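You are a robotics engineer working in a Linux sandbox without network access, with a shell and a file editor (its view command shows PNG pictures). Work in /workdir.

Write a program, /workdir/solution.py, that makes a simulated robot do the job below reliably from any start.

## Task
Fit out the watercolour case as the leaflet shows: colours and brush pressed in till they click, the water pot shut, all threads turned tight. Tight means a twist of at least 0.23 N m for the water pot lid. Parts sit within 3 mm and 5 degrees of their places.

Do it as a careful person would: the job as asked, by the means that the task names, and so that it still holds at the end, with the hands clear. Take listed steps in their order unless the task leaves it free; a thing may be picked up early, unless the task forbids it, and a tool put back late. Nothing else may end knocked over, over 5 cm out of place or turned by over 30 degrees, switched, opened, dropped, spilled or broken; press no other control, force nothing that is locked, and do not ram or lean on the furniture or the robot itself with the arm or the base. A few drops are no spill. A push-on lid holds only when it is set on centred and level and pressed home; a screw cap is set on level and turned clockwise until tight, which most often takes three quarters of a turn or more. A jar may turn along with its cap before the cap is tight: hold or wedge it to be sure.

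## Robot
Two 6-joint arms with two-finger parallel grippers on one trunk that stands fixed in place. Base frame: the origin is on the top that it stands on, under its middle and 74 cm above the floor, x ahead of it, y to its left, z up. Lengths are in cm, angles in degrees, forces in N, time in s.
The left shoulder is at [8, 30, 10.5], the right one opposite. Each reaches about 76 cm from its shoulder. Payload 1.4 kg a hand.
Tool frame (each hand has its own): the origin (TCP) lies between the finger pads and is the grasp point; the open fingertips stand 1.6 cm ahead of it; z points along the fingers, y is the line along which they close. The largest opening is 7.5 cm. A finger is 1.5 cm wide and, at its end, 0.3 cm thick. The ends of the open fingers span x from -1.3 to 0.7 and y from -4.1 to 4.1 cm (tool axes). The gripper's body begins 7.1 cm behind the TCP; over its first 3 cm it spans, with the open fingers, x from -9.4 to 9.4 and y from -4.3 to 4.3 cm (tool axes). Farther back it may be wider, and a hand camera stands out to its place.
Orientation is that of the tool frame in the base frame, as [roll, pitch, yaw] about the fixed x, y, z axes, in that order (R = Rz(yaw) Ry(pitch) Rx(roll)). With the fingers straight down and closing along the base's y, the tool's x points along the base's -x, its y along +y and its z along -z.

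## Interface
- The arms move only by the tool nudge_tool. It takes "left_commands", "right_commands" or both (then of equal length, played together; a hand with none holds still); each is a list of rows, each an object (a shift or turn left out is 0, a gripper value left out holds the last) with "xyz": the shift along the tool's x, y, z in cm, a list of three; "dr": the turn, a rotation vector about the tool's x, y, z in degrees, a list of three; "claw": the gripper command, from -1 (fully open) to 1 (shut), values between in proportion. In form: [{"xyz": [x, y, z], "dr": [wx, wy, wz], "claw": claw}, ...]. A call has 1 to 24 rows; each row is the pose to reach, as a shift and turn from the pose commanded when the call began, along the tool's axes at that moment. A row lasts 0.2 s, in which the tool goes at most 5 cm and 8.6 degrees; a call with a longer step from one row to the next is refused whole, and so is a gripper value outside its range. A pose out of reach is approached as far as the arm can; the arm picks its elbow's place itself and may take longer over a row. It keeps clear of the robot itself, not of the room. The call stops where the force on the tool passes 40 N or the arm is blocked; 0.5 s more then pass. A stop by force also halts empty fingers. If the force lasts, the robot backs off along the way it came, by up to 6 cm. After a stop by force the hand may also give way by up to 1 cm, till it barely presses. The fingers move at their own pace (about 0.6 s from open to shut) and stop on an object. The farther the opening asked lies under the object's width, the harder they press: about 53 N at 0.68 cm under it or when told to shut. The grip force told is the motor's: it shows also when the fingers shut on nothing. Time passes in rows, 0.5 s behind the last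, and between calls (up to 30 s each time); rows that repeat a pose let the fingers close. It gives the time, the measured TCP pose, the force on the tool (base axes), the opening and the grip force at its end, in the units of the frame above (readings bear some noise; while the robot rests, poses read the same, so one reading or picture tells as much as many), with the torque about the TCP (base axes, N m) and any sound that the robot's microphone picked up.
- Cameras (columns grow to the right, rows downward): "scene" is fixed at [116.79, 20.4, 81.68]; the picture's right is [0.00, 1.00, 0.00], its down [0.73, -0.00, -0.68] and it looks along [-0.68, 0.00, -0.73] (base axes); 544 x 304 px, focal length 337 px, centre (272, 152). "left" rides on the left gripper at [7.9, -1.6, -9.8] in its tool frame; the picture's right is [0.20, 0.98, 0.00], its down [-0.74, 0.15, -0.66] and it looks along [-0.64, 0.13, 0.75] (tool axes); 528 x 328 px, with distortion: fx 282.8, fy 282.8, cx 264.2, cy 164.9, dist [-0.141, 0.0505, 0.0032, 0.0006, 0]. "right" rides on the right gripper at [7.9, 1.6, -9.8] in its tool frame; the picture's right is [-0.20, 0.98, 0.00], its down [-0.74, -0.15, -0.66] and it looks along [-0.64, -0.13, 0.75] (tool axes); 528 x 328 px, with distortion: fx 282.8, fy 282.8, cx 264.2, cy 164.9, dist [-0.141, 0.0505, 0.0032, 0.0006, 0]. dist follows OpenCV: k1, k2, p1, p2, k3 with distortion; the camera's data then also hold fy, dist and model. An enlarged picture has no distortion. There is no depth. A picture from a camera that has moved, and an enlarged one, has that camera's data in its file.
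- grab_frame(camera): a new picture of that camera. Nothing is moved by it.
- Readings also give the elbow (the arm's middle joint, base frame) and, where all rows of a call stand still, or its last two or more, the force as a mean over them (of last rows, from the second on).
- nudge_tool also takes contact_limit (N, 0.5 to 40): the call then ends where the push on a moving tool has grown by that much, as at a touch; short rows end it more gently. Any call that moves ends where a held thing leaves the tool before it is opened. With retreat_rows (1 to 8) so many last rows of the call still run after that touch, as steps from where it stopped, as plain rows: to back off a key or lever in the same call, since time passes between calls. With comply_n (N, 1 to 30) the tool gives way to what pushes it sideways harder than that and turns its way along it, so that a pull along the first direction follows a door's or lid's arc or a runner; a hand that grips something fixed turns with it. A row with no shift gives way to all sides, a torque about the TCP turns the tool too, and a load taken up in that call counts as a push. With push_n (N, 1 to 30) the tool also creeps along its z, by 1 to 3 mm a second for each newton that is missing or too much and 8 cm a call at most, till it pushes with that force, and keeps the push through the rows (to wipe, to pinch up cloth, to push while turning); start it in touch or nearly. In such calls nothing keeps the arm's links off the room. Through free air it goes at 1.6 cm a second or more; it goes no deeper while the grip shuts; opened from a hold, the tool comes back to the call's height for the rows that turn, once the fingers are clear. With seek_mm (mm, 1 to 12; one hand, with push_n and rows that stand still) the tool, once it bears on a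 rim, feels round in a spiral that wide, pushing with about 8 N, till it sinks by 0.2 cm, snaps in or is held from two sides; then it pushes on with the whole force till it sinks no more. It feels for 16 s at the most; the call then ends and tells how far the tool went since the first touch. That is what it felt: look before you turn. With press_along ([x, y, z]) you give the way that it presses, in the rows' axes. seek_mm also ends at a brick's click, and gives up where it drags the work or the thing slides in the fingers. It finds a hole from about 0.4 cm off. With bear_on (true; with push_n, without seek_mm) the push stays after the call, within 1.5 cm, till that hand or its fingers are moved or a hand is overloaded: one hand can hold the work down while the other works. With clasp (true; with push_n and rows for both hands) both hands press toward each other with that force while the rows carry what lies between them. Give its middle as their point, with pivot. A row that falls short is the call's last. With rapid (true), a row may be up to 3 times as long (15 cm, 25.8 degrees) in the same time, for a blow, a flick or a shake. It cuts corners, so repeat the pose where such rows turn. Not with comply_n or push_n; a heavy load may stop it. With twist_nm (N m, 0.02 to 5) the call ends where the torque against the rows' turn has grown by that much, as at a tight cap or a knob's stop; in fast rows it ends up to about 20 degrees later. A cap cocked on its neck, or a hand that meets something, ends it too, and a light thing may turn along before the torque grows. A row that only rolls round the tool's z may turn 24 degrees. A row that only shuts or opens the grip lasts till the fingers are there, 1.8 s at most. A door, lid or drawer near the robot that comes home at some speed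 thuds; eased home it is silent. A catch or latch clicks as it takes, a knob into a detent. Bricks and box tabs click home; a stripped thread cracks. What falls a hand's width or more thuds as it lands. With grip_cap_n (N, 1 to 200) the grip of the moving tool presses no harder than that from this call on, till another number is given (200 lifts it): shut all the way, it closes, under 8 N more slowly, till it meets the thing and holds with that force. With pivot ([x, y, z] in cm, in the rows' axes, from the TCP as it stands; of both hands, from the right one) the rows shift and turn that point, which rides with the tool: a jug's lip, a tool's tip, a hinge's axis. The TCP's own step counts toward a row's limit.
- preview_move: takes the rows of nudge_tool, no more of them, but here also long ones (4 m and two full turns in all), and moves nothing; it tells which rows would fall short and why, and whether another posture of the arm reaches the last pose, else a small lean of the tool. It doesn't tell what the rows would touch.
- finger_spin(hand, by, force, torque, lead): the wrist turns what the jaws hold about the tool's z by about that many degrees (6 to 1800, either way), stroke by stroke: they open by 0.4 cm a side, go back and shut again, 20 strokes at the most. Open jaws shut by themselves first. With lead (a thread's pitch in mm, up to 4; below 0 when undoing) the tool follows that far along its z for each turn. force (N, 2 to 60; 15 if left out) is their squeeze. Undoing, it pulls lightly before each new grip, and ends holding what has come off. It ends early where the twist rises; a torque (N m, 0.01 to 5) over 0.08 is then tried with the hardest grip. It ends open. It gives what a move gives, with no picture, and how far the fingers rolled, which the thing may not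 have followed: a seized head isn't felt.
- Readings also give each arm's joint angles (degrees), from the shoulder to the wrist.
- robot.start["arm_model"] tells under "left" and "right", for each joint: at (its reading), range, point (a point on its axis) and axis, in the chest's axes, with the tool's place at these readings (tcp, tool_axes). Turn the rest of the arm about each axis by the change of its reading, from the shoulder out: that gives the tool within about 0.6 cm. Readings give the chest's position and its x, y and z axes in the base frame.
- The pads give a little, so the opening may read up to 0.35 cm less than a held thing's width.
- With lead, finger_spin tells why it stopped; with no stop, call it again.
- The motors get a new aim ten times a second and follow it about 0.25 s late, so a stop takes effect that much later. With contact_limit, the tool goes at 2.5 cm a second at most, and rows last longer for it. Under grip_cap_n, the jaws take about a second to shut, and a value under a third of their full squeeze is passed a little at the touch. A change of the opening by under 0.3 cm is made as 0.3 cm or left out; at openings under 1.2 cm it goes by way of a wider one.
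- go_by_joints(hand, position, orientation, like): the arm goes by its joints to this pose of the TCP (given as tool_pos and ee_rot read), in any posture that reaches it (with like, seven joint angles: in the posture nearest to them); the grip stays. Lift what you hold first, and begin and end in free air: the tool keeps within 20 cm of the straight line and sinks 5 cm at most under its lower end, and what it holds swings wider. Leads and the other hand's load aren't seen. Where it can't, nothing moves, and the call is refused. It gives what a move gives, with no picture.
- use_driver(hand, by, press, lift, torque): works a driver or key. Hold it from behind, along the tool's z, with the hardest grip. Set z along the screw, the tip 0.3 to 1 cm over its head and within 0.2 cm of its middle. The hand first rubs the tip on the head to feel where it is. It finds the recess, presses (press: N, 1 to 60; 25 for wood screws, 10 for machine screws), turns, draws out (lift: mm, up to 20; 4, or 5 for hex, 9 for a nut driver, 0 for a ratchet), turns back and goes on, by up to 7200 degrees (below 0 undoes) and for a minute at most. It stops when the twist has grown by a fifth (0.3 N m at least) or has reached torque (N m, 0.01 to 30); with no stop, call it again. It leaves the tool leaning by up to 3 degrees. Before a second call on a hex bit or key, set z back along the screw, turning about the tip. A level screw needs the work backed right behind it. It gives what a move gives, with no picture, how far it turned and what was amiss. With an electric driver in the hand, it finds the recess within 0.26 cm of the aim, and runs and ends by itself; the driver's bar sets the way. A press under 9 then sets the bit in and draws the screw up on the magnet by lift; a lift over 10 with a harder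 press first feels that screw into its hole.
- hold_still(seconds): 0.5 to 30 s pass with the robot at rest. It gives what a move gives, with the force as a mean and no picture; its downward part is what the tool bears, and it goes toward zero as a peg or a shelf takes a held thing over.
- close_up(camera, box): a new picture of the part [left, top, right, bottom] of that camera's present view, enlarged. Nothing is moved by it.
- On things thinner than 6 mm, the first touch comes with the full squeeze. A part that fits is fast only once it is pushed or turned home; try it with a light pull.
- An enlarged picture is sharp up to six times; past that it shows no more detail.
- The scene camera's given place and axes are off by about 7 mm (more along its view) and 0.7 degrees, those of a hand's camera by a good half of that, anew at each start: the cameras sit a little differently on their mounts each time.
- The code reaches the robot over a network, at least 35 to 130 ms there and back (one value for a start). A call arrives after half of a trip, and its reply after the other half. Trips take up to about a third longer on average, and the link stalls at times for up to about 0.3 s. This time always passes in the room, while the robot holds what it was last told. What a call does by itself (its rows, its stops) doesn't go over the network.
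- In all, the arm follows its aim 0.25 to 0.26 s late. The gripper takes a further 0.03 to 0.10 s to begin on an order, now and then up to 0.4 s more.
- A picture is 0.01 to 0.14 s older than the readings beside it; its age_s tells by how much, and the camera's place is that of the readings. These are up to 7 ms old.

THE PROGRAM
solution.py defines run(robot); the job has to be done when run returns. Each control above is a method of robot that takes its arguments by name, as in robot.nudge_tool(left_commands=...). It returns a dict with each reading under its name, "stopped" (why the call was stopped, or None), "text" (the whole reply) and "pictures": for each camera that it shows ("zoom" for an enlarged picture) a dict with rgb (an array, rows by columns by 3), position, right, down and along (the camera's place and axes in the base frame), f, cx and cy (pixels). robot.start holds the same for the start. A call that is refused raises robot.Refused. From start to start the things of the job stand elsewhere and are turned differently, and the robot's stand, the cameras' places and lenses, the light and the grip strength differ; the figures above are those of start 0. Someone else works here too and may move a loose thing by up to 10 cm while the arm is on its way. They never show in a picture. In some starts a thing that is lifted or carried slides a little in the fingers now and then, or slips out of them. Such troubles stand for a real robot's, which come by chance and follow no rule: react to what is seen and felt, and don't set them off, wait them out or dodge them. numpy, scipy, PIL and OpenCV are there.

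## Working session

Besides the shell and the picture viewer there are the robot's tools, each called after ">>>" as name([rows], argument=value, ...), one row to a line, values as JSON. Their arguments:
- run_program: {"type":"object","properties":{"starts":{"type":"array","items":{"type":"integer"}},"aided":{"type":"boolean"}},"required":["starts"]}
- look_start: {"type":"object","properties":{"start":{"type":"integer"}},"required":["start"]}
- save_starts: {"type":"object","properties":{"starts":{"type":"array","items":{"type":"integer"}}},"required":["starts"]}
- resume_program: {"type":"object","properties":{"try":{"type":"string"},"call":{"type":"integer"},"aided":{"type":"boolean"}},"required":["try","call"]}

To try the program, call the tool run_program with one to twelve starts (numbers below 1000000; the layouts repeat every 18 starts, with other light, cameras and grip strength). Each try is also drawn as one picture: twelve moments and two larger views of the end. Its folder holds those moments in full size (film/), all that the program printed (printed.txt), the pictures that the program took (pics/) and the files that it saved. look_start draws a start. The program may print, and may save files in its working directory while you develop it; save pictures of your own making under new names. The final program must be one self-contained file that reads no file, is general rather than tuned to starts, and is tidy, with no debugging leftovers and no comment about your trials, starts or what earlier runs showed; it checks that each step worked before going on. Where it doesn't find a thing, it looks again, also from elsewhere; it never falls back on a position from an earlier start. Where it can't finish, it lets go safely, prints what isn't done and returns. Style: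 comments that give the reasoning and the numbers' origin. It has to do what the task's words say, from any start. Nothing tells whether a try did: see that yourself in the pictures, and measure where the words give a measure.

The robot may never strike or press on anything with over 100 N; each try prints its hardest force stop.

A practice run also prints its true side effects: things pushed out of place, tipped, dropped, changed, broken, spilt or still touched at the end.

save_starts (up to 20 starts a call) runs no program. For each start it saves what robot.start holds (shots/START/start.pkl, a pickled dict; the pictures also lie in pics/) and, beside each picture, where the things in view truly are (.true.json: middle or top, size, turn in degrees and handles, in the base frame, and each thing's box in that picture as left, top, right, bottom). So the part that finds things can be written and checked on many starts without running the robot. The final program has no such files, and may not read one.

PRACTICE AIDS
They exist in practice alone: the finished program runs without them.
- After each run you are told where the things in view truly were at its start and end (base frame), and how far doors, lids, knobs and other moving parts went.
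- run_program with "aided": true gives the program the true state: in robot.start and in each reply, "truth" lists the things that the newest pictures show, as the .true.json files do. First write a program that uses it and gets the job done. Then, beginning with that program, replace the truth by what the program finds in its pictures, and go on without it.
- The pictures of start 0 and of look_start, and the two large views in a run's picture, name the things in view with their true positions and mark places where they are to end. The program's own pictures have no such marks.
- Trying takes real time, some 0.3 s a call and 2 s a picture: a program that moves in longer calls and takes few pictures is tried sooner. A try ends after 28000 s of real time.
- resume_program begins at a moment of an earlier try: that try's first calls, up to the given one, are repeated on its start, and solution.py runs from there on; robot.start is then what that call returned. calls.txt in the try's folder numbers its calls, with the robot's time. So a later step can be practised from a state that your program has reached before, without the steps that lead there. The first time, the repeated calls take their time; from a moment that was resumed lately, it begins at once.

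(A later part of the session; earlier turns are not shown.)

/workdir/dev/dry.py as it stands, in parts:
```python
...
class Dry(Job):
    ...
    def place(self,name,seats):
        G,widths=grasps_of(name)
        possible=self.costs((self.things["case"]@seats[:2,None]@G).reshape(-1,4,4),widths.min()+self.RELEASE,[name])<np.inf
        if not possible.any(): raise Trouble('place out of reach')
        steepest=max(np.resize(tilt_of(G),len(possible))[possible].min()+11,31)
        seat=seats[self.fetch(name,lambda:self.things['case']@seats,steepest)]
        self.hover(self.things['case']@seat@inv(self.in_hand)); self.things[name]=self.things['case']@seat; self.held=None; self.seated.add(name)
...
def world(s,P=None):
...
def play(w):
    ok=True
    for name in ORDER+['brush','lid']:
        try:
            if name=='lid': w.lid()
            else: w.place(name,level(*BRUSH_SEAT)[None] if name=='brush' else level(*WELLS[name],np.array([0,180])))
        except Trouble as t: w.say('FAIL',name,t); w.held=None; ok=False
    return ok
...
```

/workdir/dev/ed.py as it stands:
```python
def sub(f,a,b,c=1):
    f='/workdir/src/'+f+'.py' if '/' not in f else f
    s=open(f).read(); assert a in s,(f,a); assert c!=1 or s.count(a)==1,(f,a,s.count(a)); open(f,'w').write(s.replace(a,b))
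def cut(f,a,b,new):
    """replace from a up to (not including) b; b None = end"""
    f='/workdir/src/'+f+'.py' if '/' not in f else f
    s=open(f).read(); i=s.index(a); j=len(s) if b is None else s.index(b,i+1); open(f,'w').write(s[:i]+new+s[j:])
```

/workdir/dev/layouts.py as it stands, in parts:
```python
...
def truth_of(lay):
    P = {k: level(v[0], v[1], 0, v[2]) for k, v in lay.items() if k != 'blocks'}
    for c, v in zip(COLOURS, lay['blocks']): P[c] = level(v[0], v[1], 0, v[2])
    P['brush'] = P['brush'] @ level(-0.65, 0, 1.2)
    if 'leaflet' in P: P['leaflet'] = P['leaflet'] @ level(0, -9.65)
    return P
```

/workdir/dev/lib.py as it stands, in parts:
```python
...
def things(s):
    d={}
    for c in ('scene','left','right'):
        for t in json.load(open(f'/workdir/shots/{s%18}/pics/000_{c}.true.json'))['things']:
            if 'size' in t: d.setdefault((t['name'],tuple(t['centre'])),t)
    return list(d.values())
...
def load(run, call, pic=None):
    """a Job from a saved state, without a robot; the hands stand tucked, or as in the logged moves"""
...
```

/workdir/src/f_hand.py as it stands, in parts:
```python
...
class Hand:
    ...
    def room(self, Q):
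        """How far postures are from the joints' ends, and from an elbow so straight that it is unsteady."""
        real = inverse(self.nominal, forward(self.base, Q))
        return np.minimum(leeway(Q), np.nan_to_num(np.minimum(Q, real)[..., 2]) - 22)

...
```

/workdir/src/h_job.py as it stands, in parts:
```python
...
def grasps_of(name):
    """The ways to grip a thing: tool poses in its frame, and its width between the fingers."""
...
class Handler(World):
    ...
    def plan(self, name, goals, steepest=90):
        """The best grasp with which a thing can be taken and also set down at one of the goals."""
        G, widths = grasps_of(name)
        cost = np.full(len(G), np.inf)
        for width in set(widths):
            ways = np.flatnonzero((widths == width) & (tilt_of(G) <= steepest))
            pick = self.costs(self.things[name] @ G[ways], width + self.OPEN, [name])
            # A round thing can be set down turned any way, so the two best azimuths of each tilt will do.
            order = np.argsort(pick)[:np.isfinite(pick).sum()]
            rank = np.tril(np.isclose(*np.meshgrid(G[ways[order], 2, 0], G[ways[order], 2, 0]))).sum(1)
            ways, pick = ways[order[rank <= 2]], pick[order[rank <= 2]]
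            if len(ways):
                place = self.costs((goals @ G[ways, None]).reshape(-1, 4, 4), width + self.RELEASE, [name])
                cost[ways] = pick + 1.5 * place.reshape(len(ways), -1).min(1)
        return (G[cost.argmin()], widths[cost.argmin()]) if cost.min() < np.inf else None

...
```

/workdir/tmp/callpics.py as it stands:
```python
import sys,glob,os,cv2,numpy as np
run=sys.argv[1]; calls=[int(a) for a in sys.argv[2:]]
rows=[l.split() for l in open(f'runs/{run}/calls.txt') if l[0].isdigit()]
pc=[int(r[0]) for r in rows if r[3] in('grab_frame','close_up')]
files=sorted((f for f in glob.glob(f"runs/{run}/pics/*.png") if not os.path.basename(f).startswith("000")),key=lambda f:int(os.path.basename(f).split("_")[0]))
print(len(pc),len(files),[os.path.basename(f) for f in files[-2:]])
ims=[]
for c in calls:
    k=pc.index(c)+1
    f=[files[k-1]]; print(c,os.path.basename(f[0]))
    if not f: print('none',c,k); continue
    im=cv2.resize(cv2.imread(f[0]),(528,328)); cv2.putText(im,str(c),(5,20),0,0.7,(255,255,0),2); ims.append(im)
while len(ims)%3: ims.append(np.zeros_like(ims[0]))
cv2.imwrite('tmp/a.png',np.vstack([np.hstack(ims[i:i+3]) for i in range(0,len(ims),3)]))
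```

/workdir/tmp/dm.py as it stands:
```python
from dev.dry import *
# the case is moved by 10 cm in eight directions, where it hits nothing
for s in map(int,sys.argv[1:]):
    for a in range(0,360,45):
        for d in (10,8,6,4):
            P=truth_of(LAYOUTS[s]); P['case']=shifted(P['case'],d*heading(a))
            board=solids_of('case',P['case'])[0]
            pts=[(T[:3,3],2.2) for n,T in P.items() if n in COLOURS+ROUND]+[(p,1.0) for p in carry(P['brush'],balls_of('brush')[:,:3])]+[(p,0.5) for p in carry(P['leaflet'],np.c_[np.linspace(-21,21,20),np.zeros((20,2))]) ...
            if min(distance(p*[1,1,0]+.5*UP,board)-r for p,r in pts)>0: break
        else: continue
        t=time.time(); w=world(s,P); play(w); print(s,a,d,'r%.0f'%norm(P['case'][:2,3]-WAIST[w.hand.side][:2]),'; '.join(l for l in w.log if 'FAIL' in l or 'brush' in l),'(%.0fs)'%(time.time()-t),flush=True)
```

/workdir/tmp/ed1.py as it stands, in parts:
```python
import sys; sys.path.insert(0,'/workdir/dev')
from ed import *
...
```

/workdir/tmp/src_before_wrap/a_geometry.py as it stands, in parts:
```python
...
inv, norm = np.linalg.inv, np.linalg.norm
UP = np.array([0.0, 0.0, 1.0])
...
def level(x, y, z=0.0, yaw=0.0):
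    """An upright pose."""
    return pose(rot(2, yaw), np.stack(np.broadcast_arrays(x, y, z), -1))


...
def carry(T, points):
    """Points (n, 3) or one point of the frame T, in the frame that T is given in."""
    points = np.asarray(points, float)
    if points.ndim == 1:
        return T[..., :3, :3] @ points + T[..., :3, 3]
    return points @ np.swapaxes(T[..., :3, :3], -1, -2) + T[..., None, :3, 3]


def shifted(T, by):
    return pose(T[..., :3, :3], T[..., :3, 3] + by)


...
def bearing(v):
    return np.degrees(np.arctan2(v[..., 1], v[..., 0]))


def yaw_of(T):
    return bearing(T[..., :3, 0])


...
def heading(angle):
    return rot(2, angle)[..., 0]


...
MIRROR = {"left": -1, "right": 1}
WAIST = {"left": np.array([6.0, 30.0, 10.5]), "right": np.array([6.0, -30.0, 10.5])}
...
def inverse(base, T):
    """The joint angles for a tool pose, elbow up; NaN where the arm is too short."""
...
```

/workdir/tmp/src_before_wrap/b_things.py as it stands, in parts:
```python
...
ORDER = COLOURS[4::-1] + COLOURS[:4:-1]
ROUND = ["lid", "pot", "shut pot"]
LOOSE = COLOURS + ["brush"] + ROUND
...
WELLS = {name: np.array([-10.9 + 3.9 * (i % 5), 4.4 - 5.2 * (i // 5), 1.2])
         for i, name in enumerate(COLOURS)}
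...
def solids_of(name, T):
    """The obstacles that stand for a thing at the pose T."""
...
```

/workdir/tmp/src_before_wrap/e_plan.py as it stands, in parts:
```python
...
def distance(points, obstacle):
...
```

```bash
cd /workdir && tail -n +20 tmp/dm1.txt | cut -c1-200; cat > tmp/ed2.py <<'EOF'
import sys; sys.path.insert(0,'/workdir/dev')
from ed import *
sub('h_job','''            # A round thing can be set down turned any way, so the two best azimuths of each tilt will do.
            order = np.argsort(pick)[:np.isfinite(pick).sum()]
            rank = np.tril(np.isclose(*np.meshgrid(G[ways[order], 2, 0], G[ways[order], 2, 0]))).sum(1)
            ways, pick = ways[order[rank <= 2]], pick[order[rank <= 2]]
''','''            order = np.argsort(pick)[:np.isfinite(pick).sum()]
            if name in ROUND:  # it can be set down turned any way, so the two best azimuths of each tilt will do
                slopes = G[ways[order], 2, 0]
                order = order[np.tril(np.isclose(slopes, slopes[:, None])).sum(1) <= 2]
            ways, pick = ways[order], pick[order]
''')
EOF
./py tmp/ed2.py
cat > tmp/dm3.py <<'EOF'
from dev.dry import *
for s,sh in ((15,(4.3,-7.6,0)),(4,10*heading(315)),(13,4*heading(45))):
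    P=truth_of(LAYOUTS[s]); P['case']=shifted(P['case'],np.array(sh))
    w=world(s,P); 
    for n in LOOSE:
        if n in P and n!='brush' and distance(P[n][:3,3]+.5*UP,solids_of('case',P['case'])[0])<4: print(n,carry(inv(P['case']),P[n][:3,3]),yaw_of(inv(P['case'])@P[n]),norm(P[n][:2,3]-WAIST[w.hand.side][:2]))
    print('brush',carry(inv(P['case']),carry(P['brush'],[[-8,0,0],[0,0,0],[9.3,0,0]])).ravel())
    play(w); print(s,'; '.join(w.log))
EOF
./py tmp/dm3.py
cat > tmp/jumps.py <<'EOF'
from dev.lib import *
import os
for f in sorted(glob.glob('runs/0[3-6]*/log.pkl')):
    L=[l for l in pickle.load(open(f,'rb')) if l[0]=='pic' and len(l)>10 and l[10]]
    if len(L)<60: continue
    first={}
    out=[]
    for l in L:
        for t in l[10]:
            if t['name'] in ('watercolour case','brush rest','watercolour leaflet') and 'centre' in t:
                a=first.setdefault(t['name'],np.array(t['centre']))
                if norm(a-t['centre'])>3.5: out.append((t['name'],l[9],np.array(t['centre'])-a)); first[t['name']]=np.array(t['centre'])
    print(f.split('/')[1],out)
EOF
./py tmp/jumps.py
```

```text
8 315 10 r49  (2s)
9 0 10 r53 brush t32 (20s)
9 135 4 r40  (16s)
9 180 4 r39  (20s)
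brush [ 3.59 25.2   1.2  10.95 22.08  1.2  19.51 18.44  1.2 ]
15 drag pink r65 t48 L4; drag pink r61 t36 L4; drag pink r57 t30 L4; drag brown r58 t48 L4; brown t40; down brown; LEAFLET True; drag blue r68 t48 L4; blue t45; down blue; down pot; lid t45; down lid; turns 23; down shut pot
brush [-25.87   9.57   1.2  -17.95  10.69   1.2   -8.74  11.98   1.2 ]
4 drag blue r68 t54 L4; drag blue r64 t48 L4; FAIL blue the blue is out of reach; pot t35; down pot; drag lid r65 t57 L5; drag lid r63 t48 L5; lid t35; down lid; turns 23; down shut pot; shut pot t35
purple [-17.14   8.4    0.  ] -41.00000000000001 35.102706448363776
brush [ 2.19  9.05  1.2  10.19  9.19  1.2  19.48  9.35  1.2 ]
13 blue t50; down blue; FAIL brush the brush is out of reach; pot t35; down pot; lid t45; down lid; turns 23; down shut pot
038_start1 []
039_start19 []
039_start24 []
040_start9 [('watercolour leaflet', 116.2, array([-3. ,  2.7,  0. ]))]
041_start54 []
042_start56 [('watercolour leaflet', 752.5, array([-2.4,  3. ,  0. ]))]
042_start61 []
043_start54 []
044_start58 []
044_start64 []
044_start66 []
044_start69 [('watercolour leaflet', 416.9, array([-2.3,  3.1,  0. ]))]
045_start59 []
045_start62 []
045_start65 []
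045_start84 []
047_start67 []
047_start68 []
047_start70 []
047_start71 []
060_start200 [('watercolour leaflet', 511.8, array([-2.3,  2.8,  0. ]))]
060_start201 []
060_start210 []
061_start204 []
061_start212 []
061_start216 []
063_start205 []
063_start206 []
063_start207 [('watercolour leaflet', 118.0, array([-2.4,  2.6,  0. ]))]
063_start209 []
063_start231 []
065_start217 []
065_start220 []
065_start221 []
065_start226 []
065_start229 []
```

```bash
cd /workdir && pkill -f dm.py; timeout 500 ./py dev/dry.py $(seq 0 17) | cut -c1-260; cat > tmp/dm4.py <<'EOF'
from dev.dry import *
P=truth_of(LAYOUTS[4]); P['case']=shifted(P['case'],10*heading(315)); w=world(4,P); 
for name in ORDER:
    try: w.place(name,level(*WELLS[name],np.array([0,180])))
    except Trouble as t: print(t); break
T=w.things['blue']; print(T[:3,3],yaw_of(T),bearing(T[:3,3]-WAIST['right']),norm(T[:2,3]-WAIST['right'][:2]),carry(inv(w.things['case']),T[:3,3]),yaw_of(w.things['case']))
print({n:P[:2,3].round() for n,P in w.things.items() if n not in w.seated})
G,wd=grasps_of('blue'); k=[i for i in range(len(G)) if w.hand.room(inverse(w.hand.base,T@G[i]))>0]
why(w,T@G[k],4,['blue'])
EOF
./py tmp/dm4.py
```

```text
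0 drag pink r64 t42 L4; pink t45; down pink; brown t40; down brown; drag blue r76 t72 L3; drag blue r74 t72 L4; drag blue r70 t57 L4; drag blue r66 t51 L4; blue t40; down blue; down pot; lid t40; down lid; turns 22; down shut pot (4s)
1 drag black r9 t30 L4; pot t40; down pot; lid t45; down lid; turns 23; down shut pot (2s)
2 drag pink r68 t60 L3; drag pink r65 t51 L4; drag pink r61 t42 L4; pink t40; down pink; brown t40; down brown; LEAFLET True; drag blue r71 t60 L4; drag blue r68 t51 L4; drag blue r63 t42 L4; blue t40; down blue; pot t40; down pot; drag lid r66 t48 L5; lid t40
3 drag blue r71 t57 L4; drag blue r66 t48 L4; blue t45; down blue; down pot; lid t45; down lid; turns 22; down shut pot (2s)
4 drag blue r68 t51 L4; drag blue r64 t42 L4; blue t40; down blue; pot t35; down pot; lid t45; down lid; turns 23; down shut pot (2s)
5 drag pink r66 t51 L3; drag pink r65 t51 L3; drag pink r62 t51 L3; pink t40; down pink; brown t35; drag blue r70 t54 L3; drag blue r68 t63 L3; drag blue r66 t51 L3; drag blue r64 t51 L3; drag blue r62 t51 L3; blue t40; down blue; down pot; lid t35; down lid; 
6 drag black r32 t30 L4; turns 23; down shut pot (2s)
7 drag yellow r26 t42 L3; turns 23; down shut pot (3s)
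8 drag pink r64 t42 L4; drag pink r60 t30 L4; down pink; brown t40; down brown; drag blue r68 t48 L4; drag blue r65 t42 L4; drag blue r62 t36 L4; blue t40; down blue; down pot; lid t40; down lid; turns 23; down shut pot (3s)
9 LEAFLET True; pink t45; down pink; drag blue r73 t69 L4; drag blue r69 t54 L4; blue t50; down blue; down pot; lid t45; down lid; turns 23; down shut pot (14s)
10 turns 23; down shut pot (1s)
11 blue t50; down blue; pot t35; down pot; drag lid r66 t48 L5; lid t40; down lid; turns 23; down shut pot (2s)
12 drag pink r68 t48 L4; drag pink r64 t42 L4; pink t35; drag brown r66 t42 L3; brown t50; down brown; drag blue r76 t72 L2; drag blue r75 t72 L4; drag blue r72 t60 L4; drag blue r67 t48 L4; drag blue r63 t48 L4; drag blue r60 t48 L4; down pot; drag lid r66 t4
13 blue t50; down blue; pot t35; down pot; lid t45; down lid; turns 23; down shut pot (2s)
14 drag blue r71 t60 L4; drag blue r67 t48 L4; drag blue r63 t36 L4; blue t40; down blue; pot t50; down pot; lid t35; down lid; turns 23; down shut pot (2s)
15 drag pink r65 t48 L4; drag pink r62 t36 L4; pink t50; down pink; drag brown r58 t42 L4; brown t40; down brown; LEAFLET True; drag blue r68 t48 L4; blue t45; down blue; down pot; lid t45; down lid; turns 23; down shut pot (23s)
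16 blue t45; down blue; down pot; drag lid r66 t48 L5; lid t40; down lid; turns 23; down shut pot (2s)
17 drag blue r72 t60 L4; drag blue r67 t48 L4; blue t50; down blue; down pot; lid t40; down lid; turns 23; down shut pot (2s)
the blue is out of reach
[ 55.63 -64.63   0.  ] -70.0 -34.90315739071078 60.51799171928722 [17.37 -5.6   0.  ] -48.00000000000001
{'case': array([ 48., -48.]), 'pot': array([ 62., -46.]), 'lid': array([ 66., -56.]), 'brush': array([ 44., -27.]), 'leaflet': array([ 66., -32.]), 'blue': array([ 56., -65.]), 'rest': array([ 44., -27.])}
  tilt 40 up 0 [-30.13  60.24  42.24  44.74  24.33  32.61] black 0.4 ball 36 48 [[0.9  0.42]]
  tilt 40 up 4 [-30.13  63.34  27.07  56.81  24.33  32.61] case 4.4 ball 6 48 [[4.38 4.41]]
  tilt 45 up 0 [-29.17  54.66  55.17  33.06  27.54  31.42] black -0.7 ball 36 48 [[ 0.9  -0.72]]
  tilt 45 up 4 [-29.17  54.24  46.85  41.8   27.54  31.42] black 3.3 ball 36 48 [[4.41 3.28]]
  tilt 50 up 0 [-28.22  50.97  64.83  22.58  30.69  29.87] black -1.6 ball 36 48 [[ 0.9  -1.56]]
  tilt 50 up 4 [-28.22  49.32  58.63  30.43  30.69  29.87] black 2.1 ball 36 48 [[4.44 2.13]]
  tilt 55 up 0 [-27.3   48.44  72.76  12.42  33.75  27.89] case -1.8 ball 36 48 [[ 0.9  -1.82]]
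  tilt 55 up 4 [-27.3   45.97  67.82  19.83  33.75  27.89] black 1.0 ball 36 48 [[4.38 0.98]]
  tilt 50 up 0 [-44.06  68.23  29.6   54.64 -43.54 -52.88] case 1.0 ball 2 48 [[0.9  0.93]]
  tilt 50 up 4 reach [-44.06    nan    nan    nan -43.54 -52.88]
  tilt 55 up 0 [-45.23  62.83  42.86  43.41 -48.05 -51.18] case 0.9 ball 2 48 [[ 0.9  -0.22]]
  tilt 55 up 4 [-45.23  64.05  31.38  53.67 -48.05 -51.18] case 3.8 ball 0 48 [[3.78 3.78]]
```

```bash
cd /workdir && ./mk dev/log.py
```

```text
(no output)
```

>>> run_program(starts=[303,300], aided=true)

```text
start 303: the program ran to its end; ended at 866 s after 624 calls; force stops 0; side effects: none; picture: runs/069_start303/film.png
truly, at the start (base frame, cm): watercolour case middle [48.3, 27.1, 1.5], turned 63.0 degrees; water pot middle [55.7, 50.7, 2.2], turned 52.0 degrees; watercolour block middle [37.5, 5.9, 0.8], turned 33.0 degrees; watercolour block middle [19.3, 8.9, 0.8], turned 61.0 degrees; watercolour block middle [22.9, 12.8, 0.8], turned 79.0 degrees; watercolour block middle [71.1, 35.0, 0.8], turned 64.0 degrees; watercolour block middle [25.2, 21.4, 0.8], turned 56.0 degrees; watercolour block middle [71.9, 47.0, 0.8], turned 31.0 degrees; watercolour block middle [30.2, 4.2, 0.8], turned 50.0 degrees; watercolour block middle [32.3, 12.0, 0.8], turned 73.0 degrees; watercolour block middle [62.0, 45.7, 0.8], turned 58.0 degrees; watercolour block middle [28.8, 16.6, 0.8], turned 24.0 degrees; water pot lid middle [63.3, 58.0, 0.7], turned -149.0 degrees; travel brush middle [38.4, 39.7, 1.8], turned 40.0 degrees; watercolour leaflet middle [30.4, 53.5, 13.3], turned 47.0 degrees; brush rest middle [37.9, 39.3, 0.9], turned 40.0 degrees
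truly, at the end (base frame, cm): watercolour case middle [48.2, 27.2, 1.5], turned 63.0 degrees; water pot middle [50.5, 37.4, 3.8], turned -71.0 degrees; watercolour block middle [39.4, 19.4, 1.9], turned -117.0 degrees; watercolour block middle [41.1, 22.9, 1.9], turned 64.0 degrees; watercolour block middle [42.9, 26.4, 1.9], turned -117.0 degrees; watercolour block middle [44.7, 29.9, 1.9], turned 64.0 degrees; watercolour block middle [46.5, 33.3, 1.9], turned 63.0 degrees; watercolour block middle [44.0, 17.1, 1.9], turned -117.0 degrees; watercolour block middle [45.8, 20.6, 1.9], turned -117.0 degrees; watercolour block middle [47.5, 24.0, 1.9], turned 63.0 degrees; watercolour block middle [49.3, 27.5, 1.9], turned 63.0 degrees; watercolour block middle [51.1, 31.0, 1.9], turned 63.0 degrees; water pot lid middle [50.5, 37.4, 5.9], turned -106.0 degrees; travel brush middle [53.2, 24.5, 2.7], turned 63.0 degrees; watercolour leaflet middle [28.4, 55.7, 13.3], turned 40.0 degrees; brush rest middle [37.9, 39.3, 0.9], turned 40.0 degrees
truly, parts that move: etching press drive gear turns from 0 (shut) to 360 (open) degrees: 0 at the start, 0 to 0 on the way, 0 at the end

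== 0 0 survey == 37 49 purple . 37 pick r21 t10 == 69 86 pink . 69 drag pink [71. 35.] t54 [-3. -2.] . 76 drag pink [68. 32.] t36 [-3.  3.] . 83 pick r60 t50 . 92 set_down pink  . slid 95 pink [-0.37 -0.08 -0.45  0.   -2.    0.  ]
 . 100 pick r40 t10 . 129 press_on_top  == 138 177 red . 138 pick r24 t5 == 165 210 orange . 165 pick r25 t0 == 192 241 yellow . 192 pick r40 t5 == 216 273 black . 216 pick r26 t15 == 248 307 brown . 248 drag brown [63. 45.] t51 [-4.  0.] . 257 drag brown [58. 46.] t42 [-4.  0.] . 264 pick r51 t40 . 275 set_down brown . 282 pick r25 t10 == 310 385 green . 310 pick r32 t10 == 339 414 teal . 339 pick r35 t0 == 368 451 blue . 370 ease_leaflet_back  . 378 drag blue [72. 47.] t48 [-3. -1.] . 389 drag blue [69. 46.] t42 [-3. -1.] . 392 pick r65 t50 . 400 set_down blue . 407 pick r31 t5 == 430 561 brush . 430 pick r33 t14
== 457 589 ready_other_hand . 480 look_at_case 
== 482 638 shut_pot . 482 pick r54 t25 . 493 set_down pot . 501 pick r63 t45 . 510 set_down lid . 517 pick r31 t0 . 561 tighten  0.08 0.15 0.20 0.26 0.31 0.37 0.44 0.41 0.75
== 582 817 seat_pot . 582 set_down shut pot . 589 pick r25 t15 . 599 look_at_case  0.82,0.04,0.10,-0.22
== 623 863 clear_offAll parts are in place.
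calls 624 cpu 70

start 300: the program ran to its end; ended at 1039 s after 785 calls; force stops 0; side effects: none; picture: runs/069_start300/film.png
truly, at the start (base frame, cm): watercolour case middle [49.1, 33.9, 1.5], turned 70.0 degrees; water pot middle [56.2, 57.6, 2.2], turned 36.0 degrees; watercolour block middle [35.4, 16.2, 0.8], turned 56.0 degrees; watercolour block middle [20.7, 11.4, 0.8], turned 53.0 degrees; watercolour block middle [21.7, 32.4, 0.8], turned 77.0 degrees; watercolour block middle [70.4, 50.8, 0.8], turned 31.0 degrees; watercolour block middle [80.2, 47.3, 0.8], turned 78.0 degrees; watercolour block middle [40.6, 12.9, 0.8], turned 20.0 degrees; watercolour block middle [70.8, 41.1, 0.8], turned 43.0 degrees; watercolour block middle [30.1, 1.1, 0.8], turned -6.0 degrees; water pot lid middle [66.5, 56.9, 0.7], turned -145.0 degrees; travel brush middle [40.8, 51.4, 1.8], turned 57.0 degrees; brush rest middle [40.4, 50.9, 0.9], turned 57.0 degrees; watercolour leaflet middle [29.4, 66.7, 13.3], turned 49.0 degrees
truly, at the end (base frame, cm): watercolour case middle [49.1, 33.9, 1.5], turned 70.0 degrees; water pot middle [50.1, 44.3, 3.8], turned 22.0 degrees; watercolour block middle [41.1, 25.2, 1.9], turned -111.0 degrees; watercolour block middle [42.5, 28.9, 1.9], turned 69.0 degrees; watercolour block middle [43.8, 32.5, 1.9], turned 69.0 degrees; watercolour block middle [45.2, 36.2, 1.9], turned 70.0 degrees; watercolour block middle [46.6, 39.8, 1.9], turned 69.0 degrees; watercolour block middle [46.0, 23.4, 1.9], turned 69.0 degrees; watercolour block middle [47.4, 27.1, 1.9], turned 70.0 degrees; watercolour block middle [48.7, 30.7, 1.9], turned 70.0 degrees; watercolour block middle [50.1, 34.4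, 1.9], turned 69.0 degrees; watercolour block middle [51.4, 38.0, 1.9], turned 69.0 degrees; water pot lid middle [50.1, 44.3, 5.9], turned -14.0 degrees; travel brush middle [54.2, 31.8, 2.7], turned 70.0 degrees; brush rest middle [40.4, 50.9, 0.9], turned 57.0 degrees; watercolour leaflet middle [29.4, 66.7, 13.3], turned 49.0 degrees
truly, parts that move: etching press drive gear turns from 0 (shut) to 360 (open) degrees: 0 at the start, 0 to 0 on the way, 0 at the end

== 0 0 survey . 41 search purple == 69 60 purple . 69 pick r21 t10click_in: the purple doesn't go into its place
 == 126 120 pink . 126 drag pink [70. 51.] t48 [-4. -1.] . 133 drag pink [67. 50.] t42 [-4.  0.] . 140 drag pink [64. 50.] t42 [-4.  1.] . 144 search pink . 147 pick r62 t40 . 160 set_down pink . 167 pick r28 t5 == 188 201 red . 188 pick r16 t5 == 220 233 orange . 220 pick r24 t5 == 244 263 yellow . 244 pick r33 t0 == 269 296 black . 269 pick r38 t15 == 303 332 brown . 303 drag brown [71. 41.] t42 [-2. -2.] . 312 pick r63 t50 . 314 drag brown [69. 40.] t51 [-2. -2.] . 325 pick r62 t50 . 327 drag brown [68. 38.] t48 [-2. -2.] . 335 pick r60 t45 . 348 set_down brown . 357 pick r31 t10 == 394 448 green . 394 pick r26 t10 == 423 477 teal . 423 pick r39 t10 == 449 505 blue . 451 drag blue [80. 47.] t72 [-1.  0.] . 462 drag blue [79. 48.] t72 [-2. -3.] . 472 drag blue [78. 44.] t69 [-4. -2.] . 474 drag blue [78. 45.] t72 [-4.  1.] . 484 drag blue [74. 46.] t54 [-4. -2.] . 492 drag blue [71. 43.] t48 [-3. -3.] . 502 drag blue [68. 41.] t48 [-3. -3.] . 510 pick r61 t40 . 512 drag blue [67. 38.] t51 [-2. -3.] . 520 pick r59 t35 . 526 pick r60 t40 . 536 set_down blue . 543 pick r28 t5 == 567 687 brush . 567 pick r40 t14
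== 594 717 ready_other_hand . 620 look_at_case 
== 622 779 shut_pot . 622 pick r58 t35 . 633 set_down pot . 640 drag lid [67. 57.] t48 [-4. -2.] . 650 pick r61 t40 . 664 set_down lid . 672 pick r31 t0 . 730 tighten  0.07 0.21 0.24 0.31 0.32 0.41 0.42 0.58
== 749 992 seat_pot . 749 set_down shut pot . 757 pick r31 t20 . 767 look_at_case  0.87,0.07,-0.14,-0.14
== 784 1036 clear_offAll parts are in place.
calls 785 cpu 66
```

```bash
cd /workdir && ls runs | tail -4 && awk '$2>25 && $2<100' runs/066_start303/calls.txt | awk '{printf "%s:%s:%s ", $1,$2,substr($4,1,4)}'
```

```text
067_start300
068_start300
069_start300
069_start303
22:26.0:nudg 23:27.1:hold 24:27.1:grab 25:30.5:nudg 26:31.6:hold 27:31.6:grab 28:37.1:nudg 29:38.2:hold 30:38.3:grab 31:42.5:nudg 32:43.6:hold 33:43.7:grab 34:48.3:nudg 35:49.4:hold 36:49.5:grab 37:54.1:nudg 38:55.2:hold 39:55.2:grab 40:60.8:nudg 41:61.9:hold 42:61.9:grab 43:65.9:grab 44:73.7:nudg 45:75.1:nudg 46:75.2:prev 47:75.2:grab 48:76.6:nudg 49:77.6:nudg 50:78.5:nudg 51:79.9:nudg 52:85.3:nudg 53:86.7:nudg 54:86.8:prev 55:86.9:grab 56:88.4:nudg 57:89.4:nudg 58:90.4:nudg 59:91.5:nudg 60:92.5:nudg 61:93.5:nudg 62:94.5:nudg 63:94.5:grab 64:95.8:nudg 65:98.2:nudg 66:99.2:nudg 
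```

```bash
cd /workdir && awk '$1<23' runs/066_start303/calls.txt | awk '{printf "%s:%s:%s ", $1,$2,substr($4,1,4)}'; ./py tmp/callpics.py 066_start303 21 24 27 30 33 36 39 42 43
```

```text
1:0.1:grab 2:0.6:clos 3:0.7:clos 4:0.8:clos 5:0.8:clos 6:0.9:clos 7:1.0:clos 8:1.1:clos 9:1.2:clos 10:1.3:clos 11:3.5:go_b 12:5.5:nudg 13:6.7:go_b 14:12.1:nudg 15:17.4:nudg 16:18.4:nudg 17:19.5:hold 18:19.6:grab 19:22.0:nudg 20:23.1:hold 21:23.1:grab 22:26.0:nudg 99 99 ['741_left.png', '748_left.png']
21 025_left.png
24 028_left.png
27 032_left.png
30 036_left.png
33 040_left.png
36 044_left.png
39 048_left.png
42 052_left.png
43 053_scene.png
```

View /workdir/tmp/a.png

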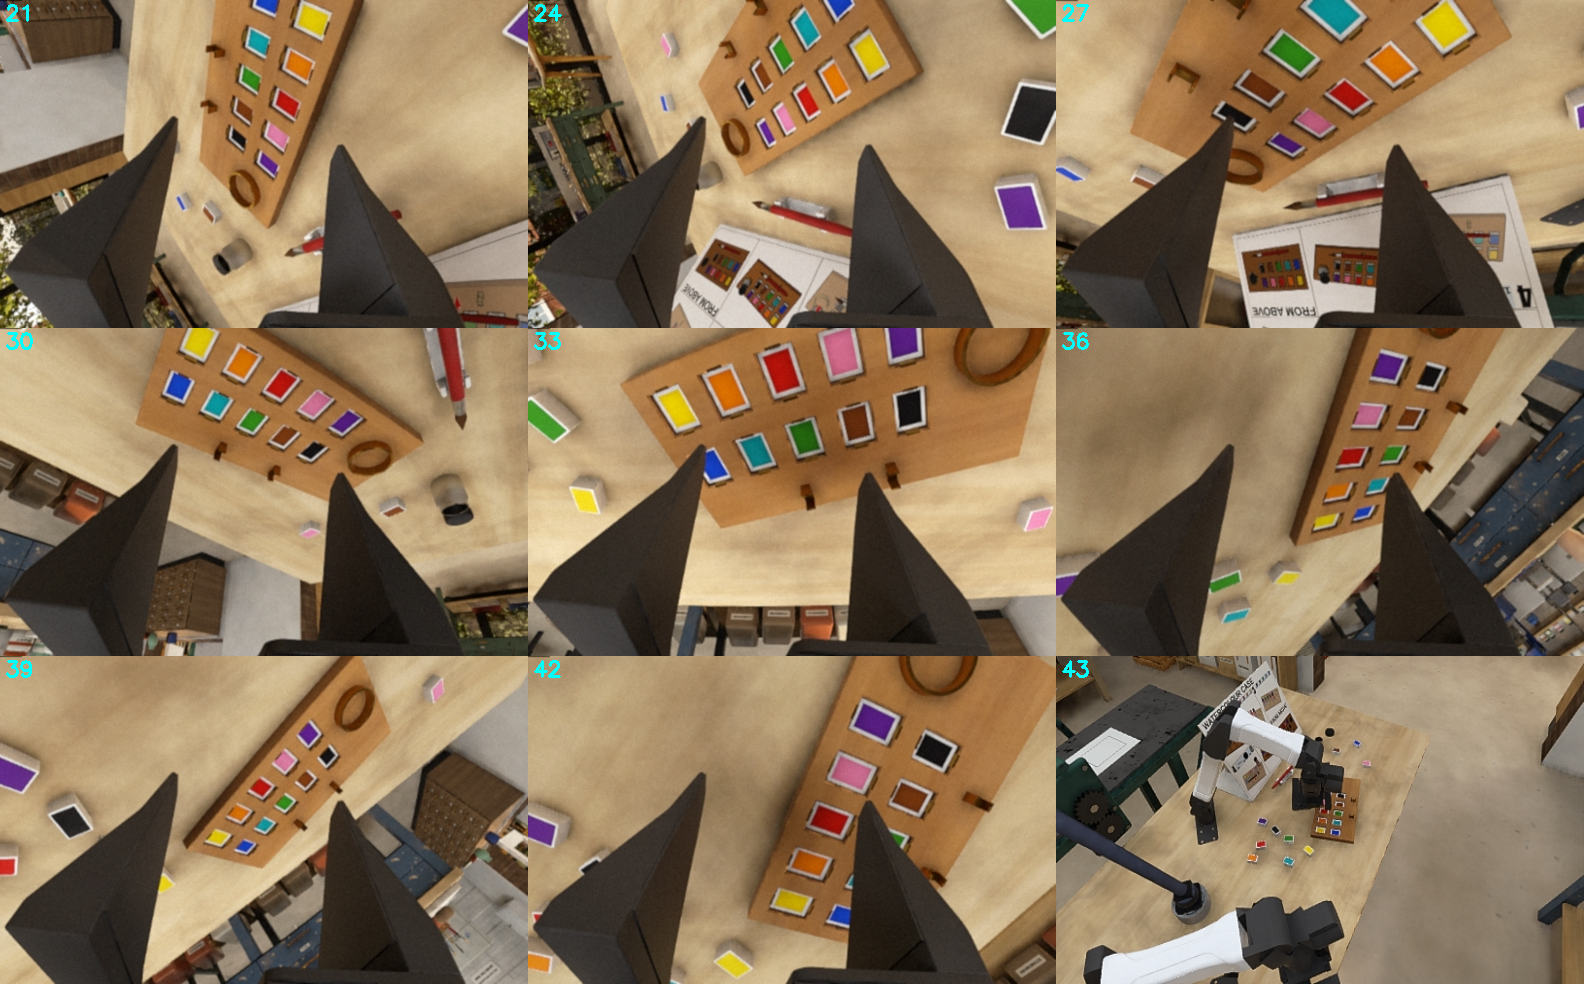

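```bash
cd /workdir && cat > dev/e30.py <<'EOF'

_whole = run
def run(robot):
    r = robot.hold_still(seconds=0.5)
    robot.start = {**r, 'pictures': {s: robot.grab_frame(camera=s)['pictures'][s] for s in MIRROR}}
    _whole(robot)
EOF
./mk dev/log.py dev/e30.py
```

```text
(no output)
```

>>> resume_program(try="066_start303", call=43, aided=true)

```text
start 303: the program ran to its end; ended at 1085 s after 743 calls; force stops 0; side effects: none; picture: runs/070_start303/film.png
truly, at the start (base frame, cm): watercolour case middle [48.3, 27.1, 1.5], turned 63.0 degrees; water pot middle [55.7, 50.7, 2.2], turned 52.0 degrees; watercolour block middle [37.5, 5.9, 0.8], turned 33.0 degrees; watercolour block middle [19.3, 8.9, 0.8], turned 61.0 degrees; watercolour block middle [22.9, 12.8, 0.8], turned 79.0 degrees; watercolour block middle [71.1, 35.0, 0.8], turned 64.0 degrees; watercolour block middle [25.2, 21.4, 0.8], turned 56.0 degrees; watercolour block middle [71.9, 47.0, 0.8], turned 31.0 degrees; watercolour block middle [30.2, 4.2, 0.8], turned 50.0 degrees; watercolour block middle [32.3, 12.0, 0.8], turned 73.0 degrees; watercolour block middle [62.0, 45.7, 0.8], turned 58.0 degrees; watercolour block middle [28.8, 16.6, 0.8], turned 24.0 degrees; water pot lid middle [63.3, 58.0, 0.7], turned -149.0 degrees; travel brush middle [38.4, 39.7, 1.8], turned 40.0 degrees; watercolour leaflet middle [30.4, 53.5, 13.3], turned 47.0 degrees; brush rest middle [37.9, 39.3, 0.9], turned 40.0 degrees
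truly, at the end (base frame, cm): watercolour case middle [52.6, 19.5, 1.5], turned 62.0 degrees; water pot middle [55.0, 29.7, 3.8], turned 34.0 degrees; watercolour block middle [43.6, 11.9, 1.9], turned 62.0 degrees; watercolour block middle [45.4, 15.3, 1.9], turned 63.0 degrees; watercolour block middle [47.3, 18.8, 1.9], turned 62.0 degrees; watercolour block middle [49.1, 22.2, 1.9], turned 63.0 degrees; watercolour block middle [50.9, 25.7, 1.9], turned -117.0 degrees; watercolour block middle [48.2, 9.5, 1.9], turned 63.0 degrees; watercolour block middle [50.1, 12.9, 1.9], turned 63.0 degrees; watercolour block middle [51.9, 16.4, 1.9], turned 62.0 degrees; watercolour block middle [53.7, 19.8, 1.9], turned 63.0 degrees; watercolour block middle [55.5, 23.3, 1.9], turned 62.0 degrees; water pot lid middle [55.0, 29.7, 5.9], turned -3.0 degrees; travel brush middle [57.5, 16.7, 2.7], turned 62.0 degrees; brush rest middle [37.9, 39.3, 0.9], turned 40.0 degrees; watercolour leaflet middle [28.6, 55.5, 13.3], turned 41.0 degrees
truly, parts that move: etching press drive gear turns from 0 (shut) to 360 (open) degrees: 0 at the start, 0 to 0 on the way, 0 at the end

== 0 67 survey . 37 search brush == 59 134 purple . 59 pick r21 t10 == 84 165 pink . 84 drag pink [71. 34.] t51 [-4.  0.] . 92 drag pink [67. 35.] t42 [-4.  1.] . 101 drag pink [64. 36.] t36 [-4.  1.] . 108 drag pink [61. 36.] t30 [-4.  1.] . 117 pick r52 t20 . 120 pick r52 t35 . 130 set_down pink . 137 pick r37 t15 == 161 256 red . 161 pick r24 t5 == 184 283 orange . 184 pick r26 t5 == 220 320 yellow . 220 pick r40 t10 == 247 349 black . 247 pick r26 t20 == 280 384 brown . 283 drag brown [62. 46.] t60 [-1. -0.] . 293 drag brown [61. 45.] t57 [-4. -0.] . 298 drag brown [62. 46.] t60 [-1. -0.] . 306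 drag brown [60. 45.] t60 [-4. -0.] . 309 drag brown [62. 45.] t63 [-3. -1.] . 316 drag brown [59. 45.] t51 [-4. -1.] . 324 pick r51 t40 . 328 pick r52 t45 . 342 set_down brown . 349 pick r31 t15 == 382 561 green . 382 pick r32 t15 == 405 586 teal . 405 pick r35 t15click_in: the teal doesn't go into its place
 == 458 644 blue . 460 ease_leaflet_back  . 469 drag blue [72. 47.] t51 [-3. -1.] . 478 pick r65 t45 . 480 drag blue [70. 46.] t42 [-3. -1.] . 492 pick r62 t40 . 494 pick r63 t45 . 509 set_down blue . 516 pick r31 t15 == 548 786 brush . 548 pick r34 t16
== 577 816 ready_other_hand . 601 look_at_case 
== 603 868 shut_pot . 603 pick r54 t30 . 613 set_down pot . 620 pick r64 t45 . 633 set_down lid . 640 pick r31 t0 . 683 tighten  0.10 0.11 0.19 0.25 0.33 0.36 0.38 0.40 0.63
== 702 1038 seat_pot . 702 set_down shut pot . 709 pick r25 t20 0.92,0.04,-0.04,-0.20
== 739 1081 clear_offAll parts are in place.
calls 740 cpu 133
```

```bash
cd /workdir && ./mk dev/log.py
```

```text
(no output)
```

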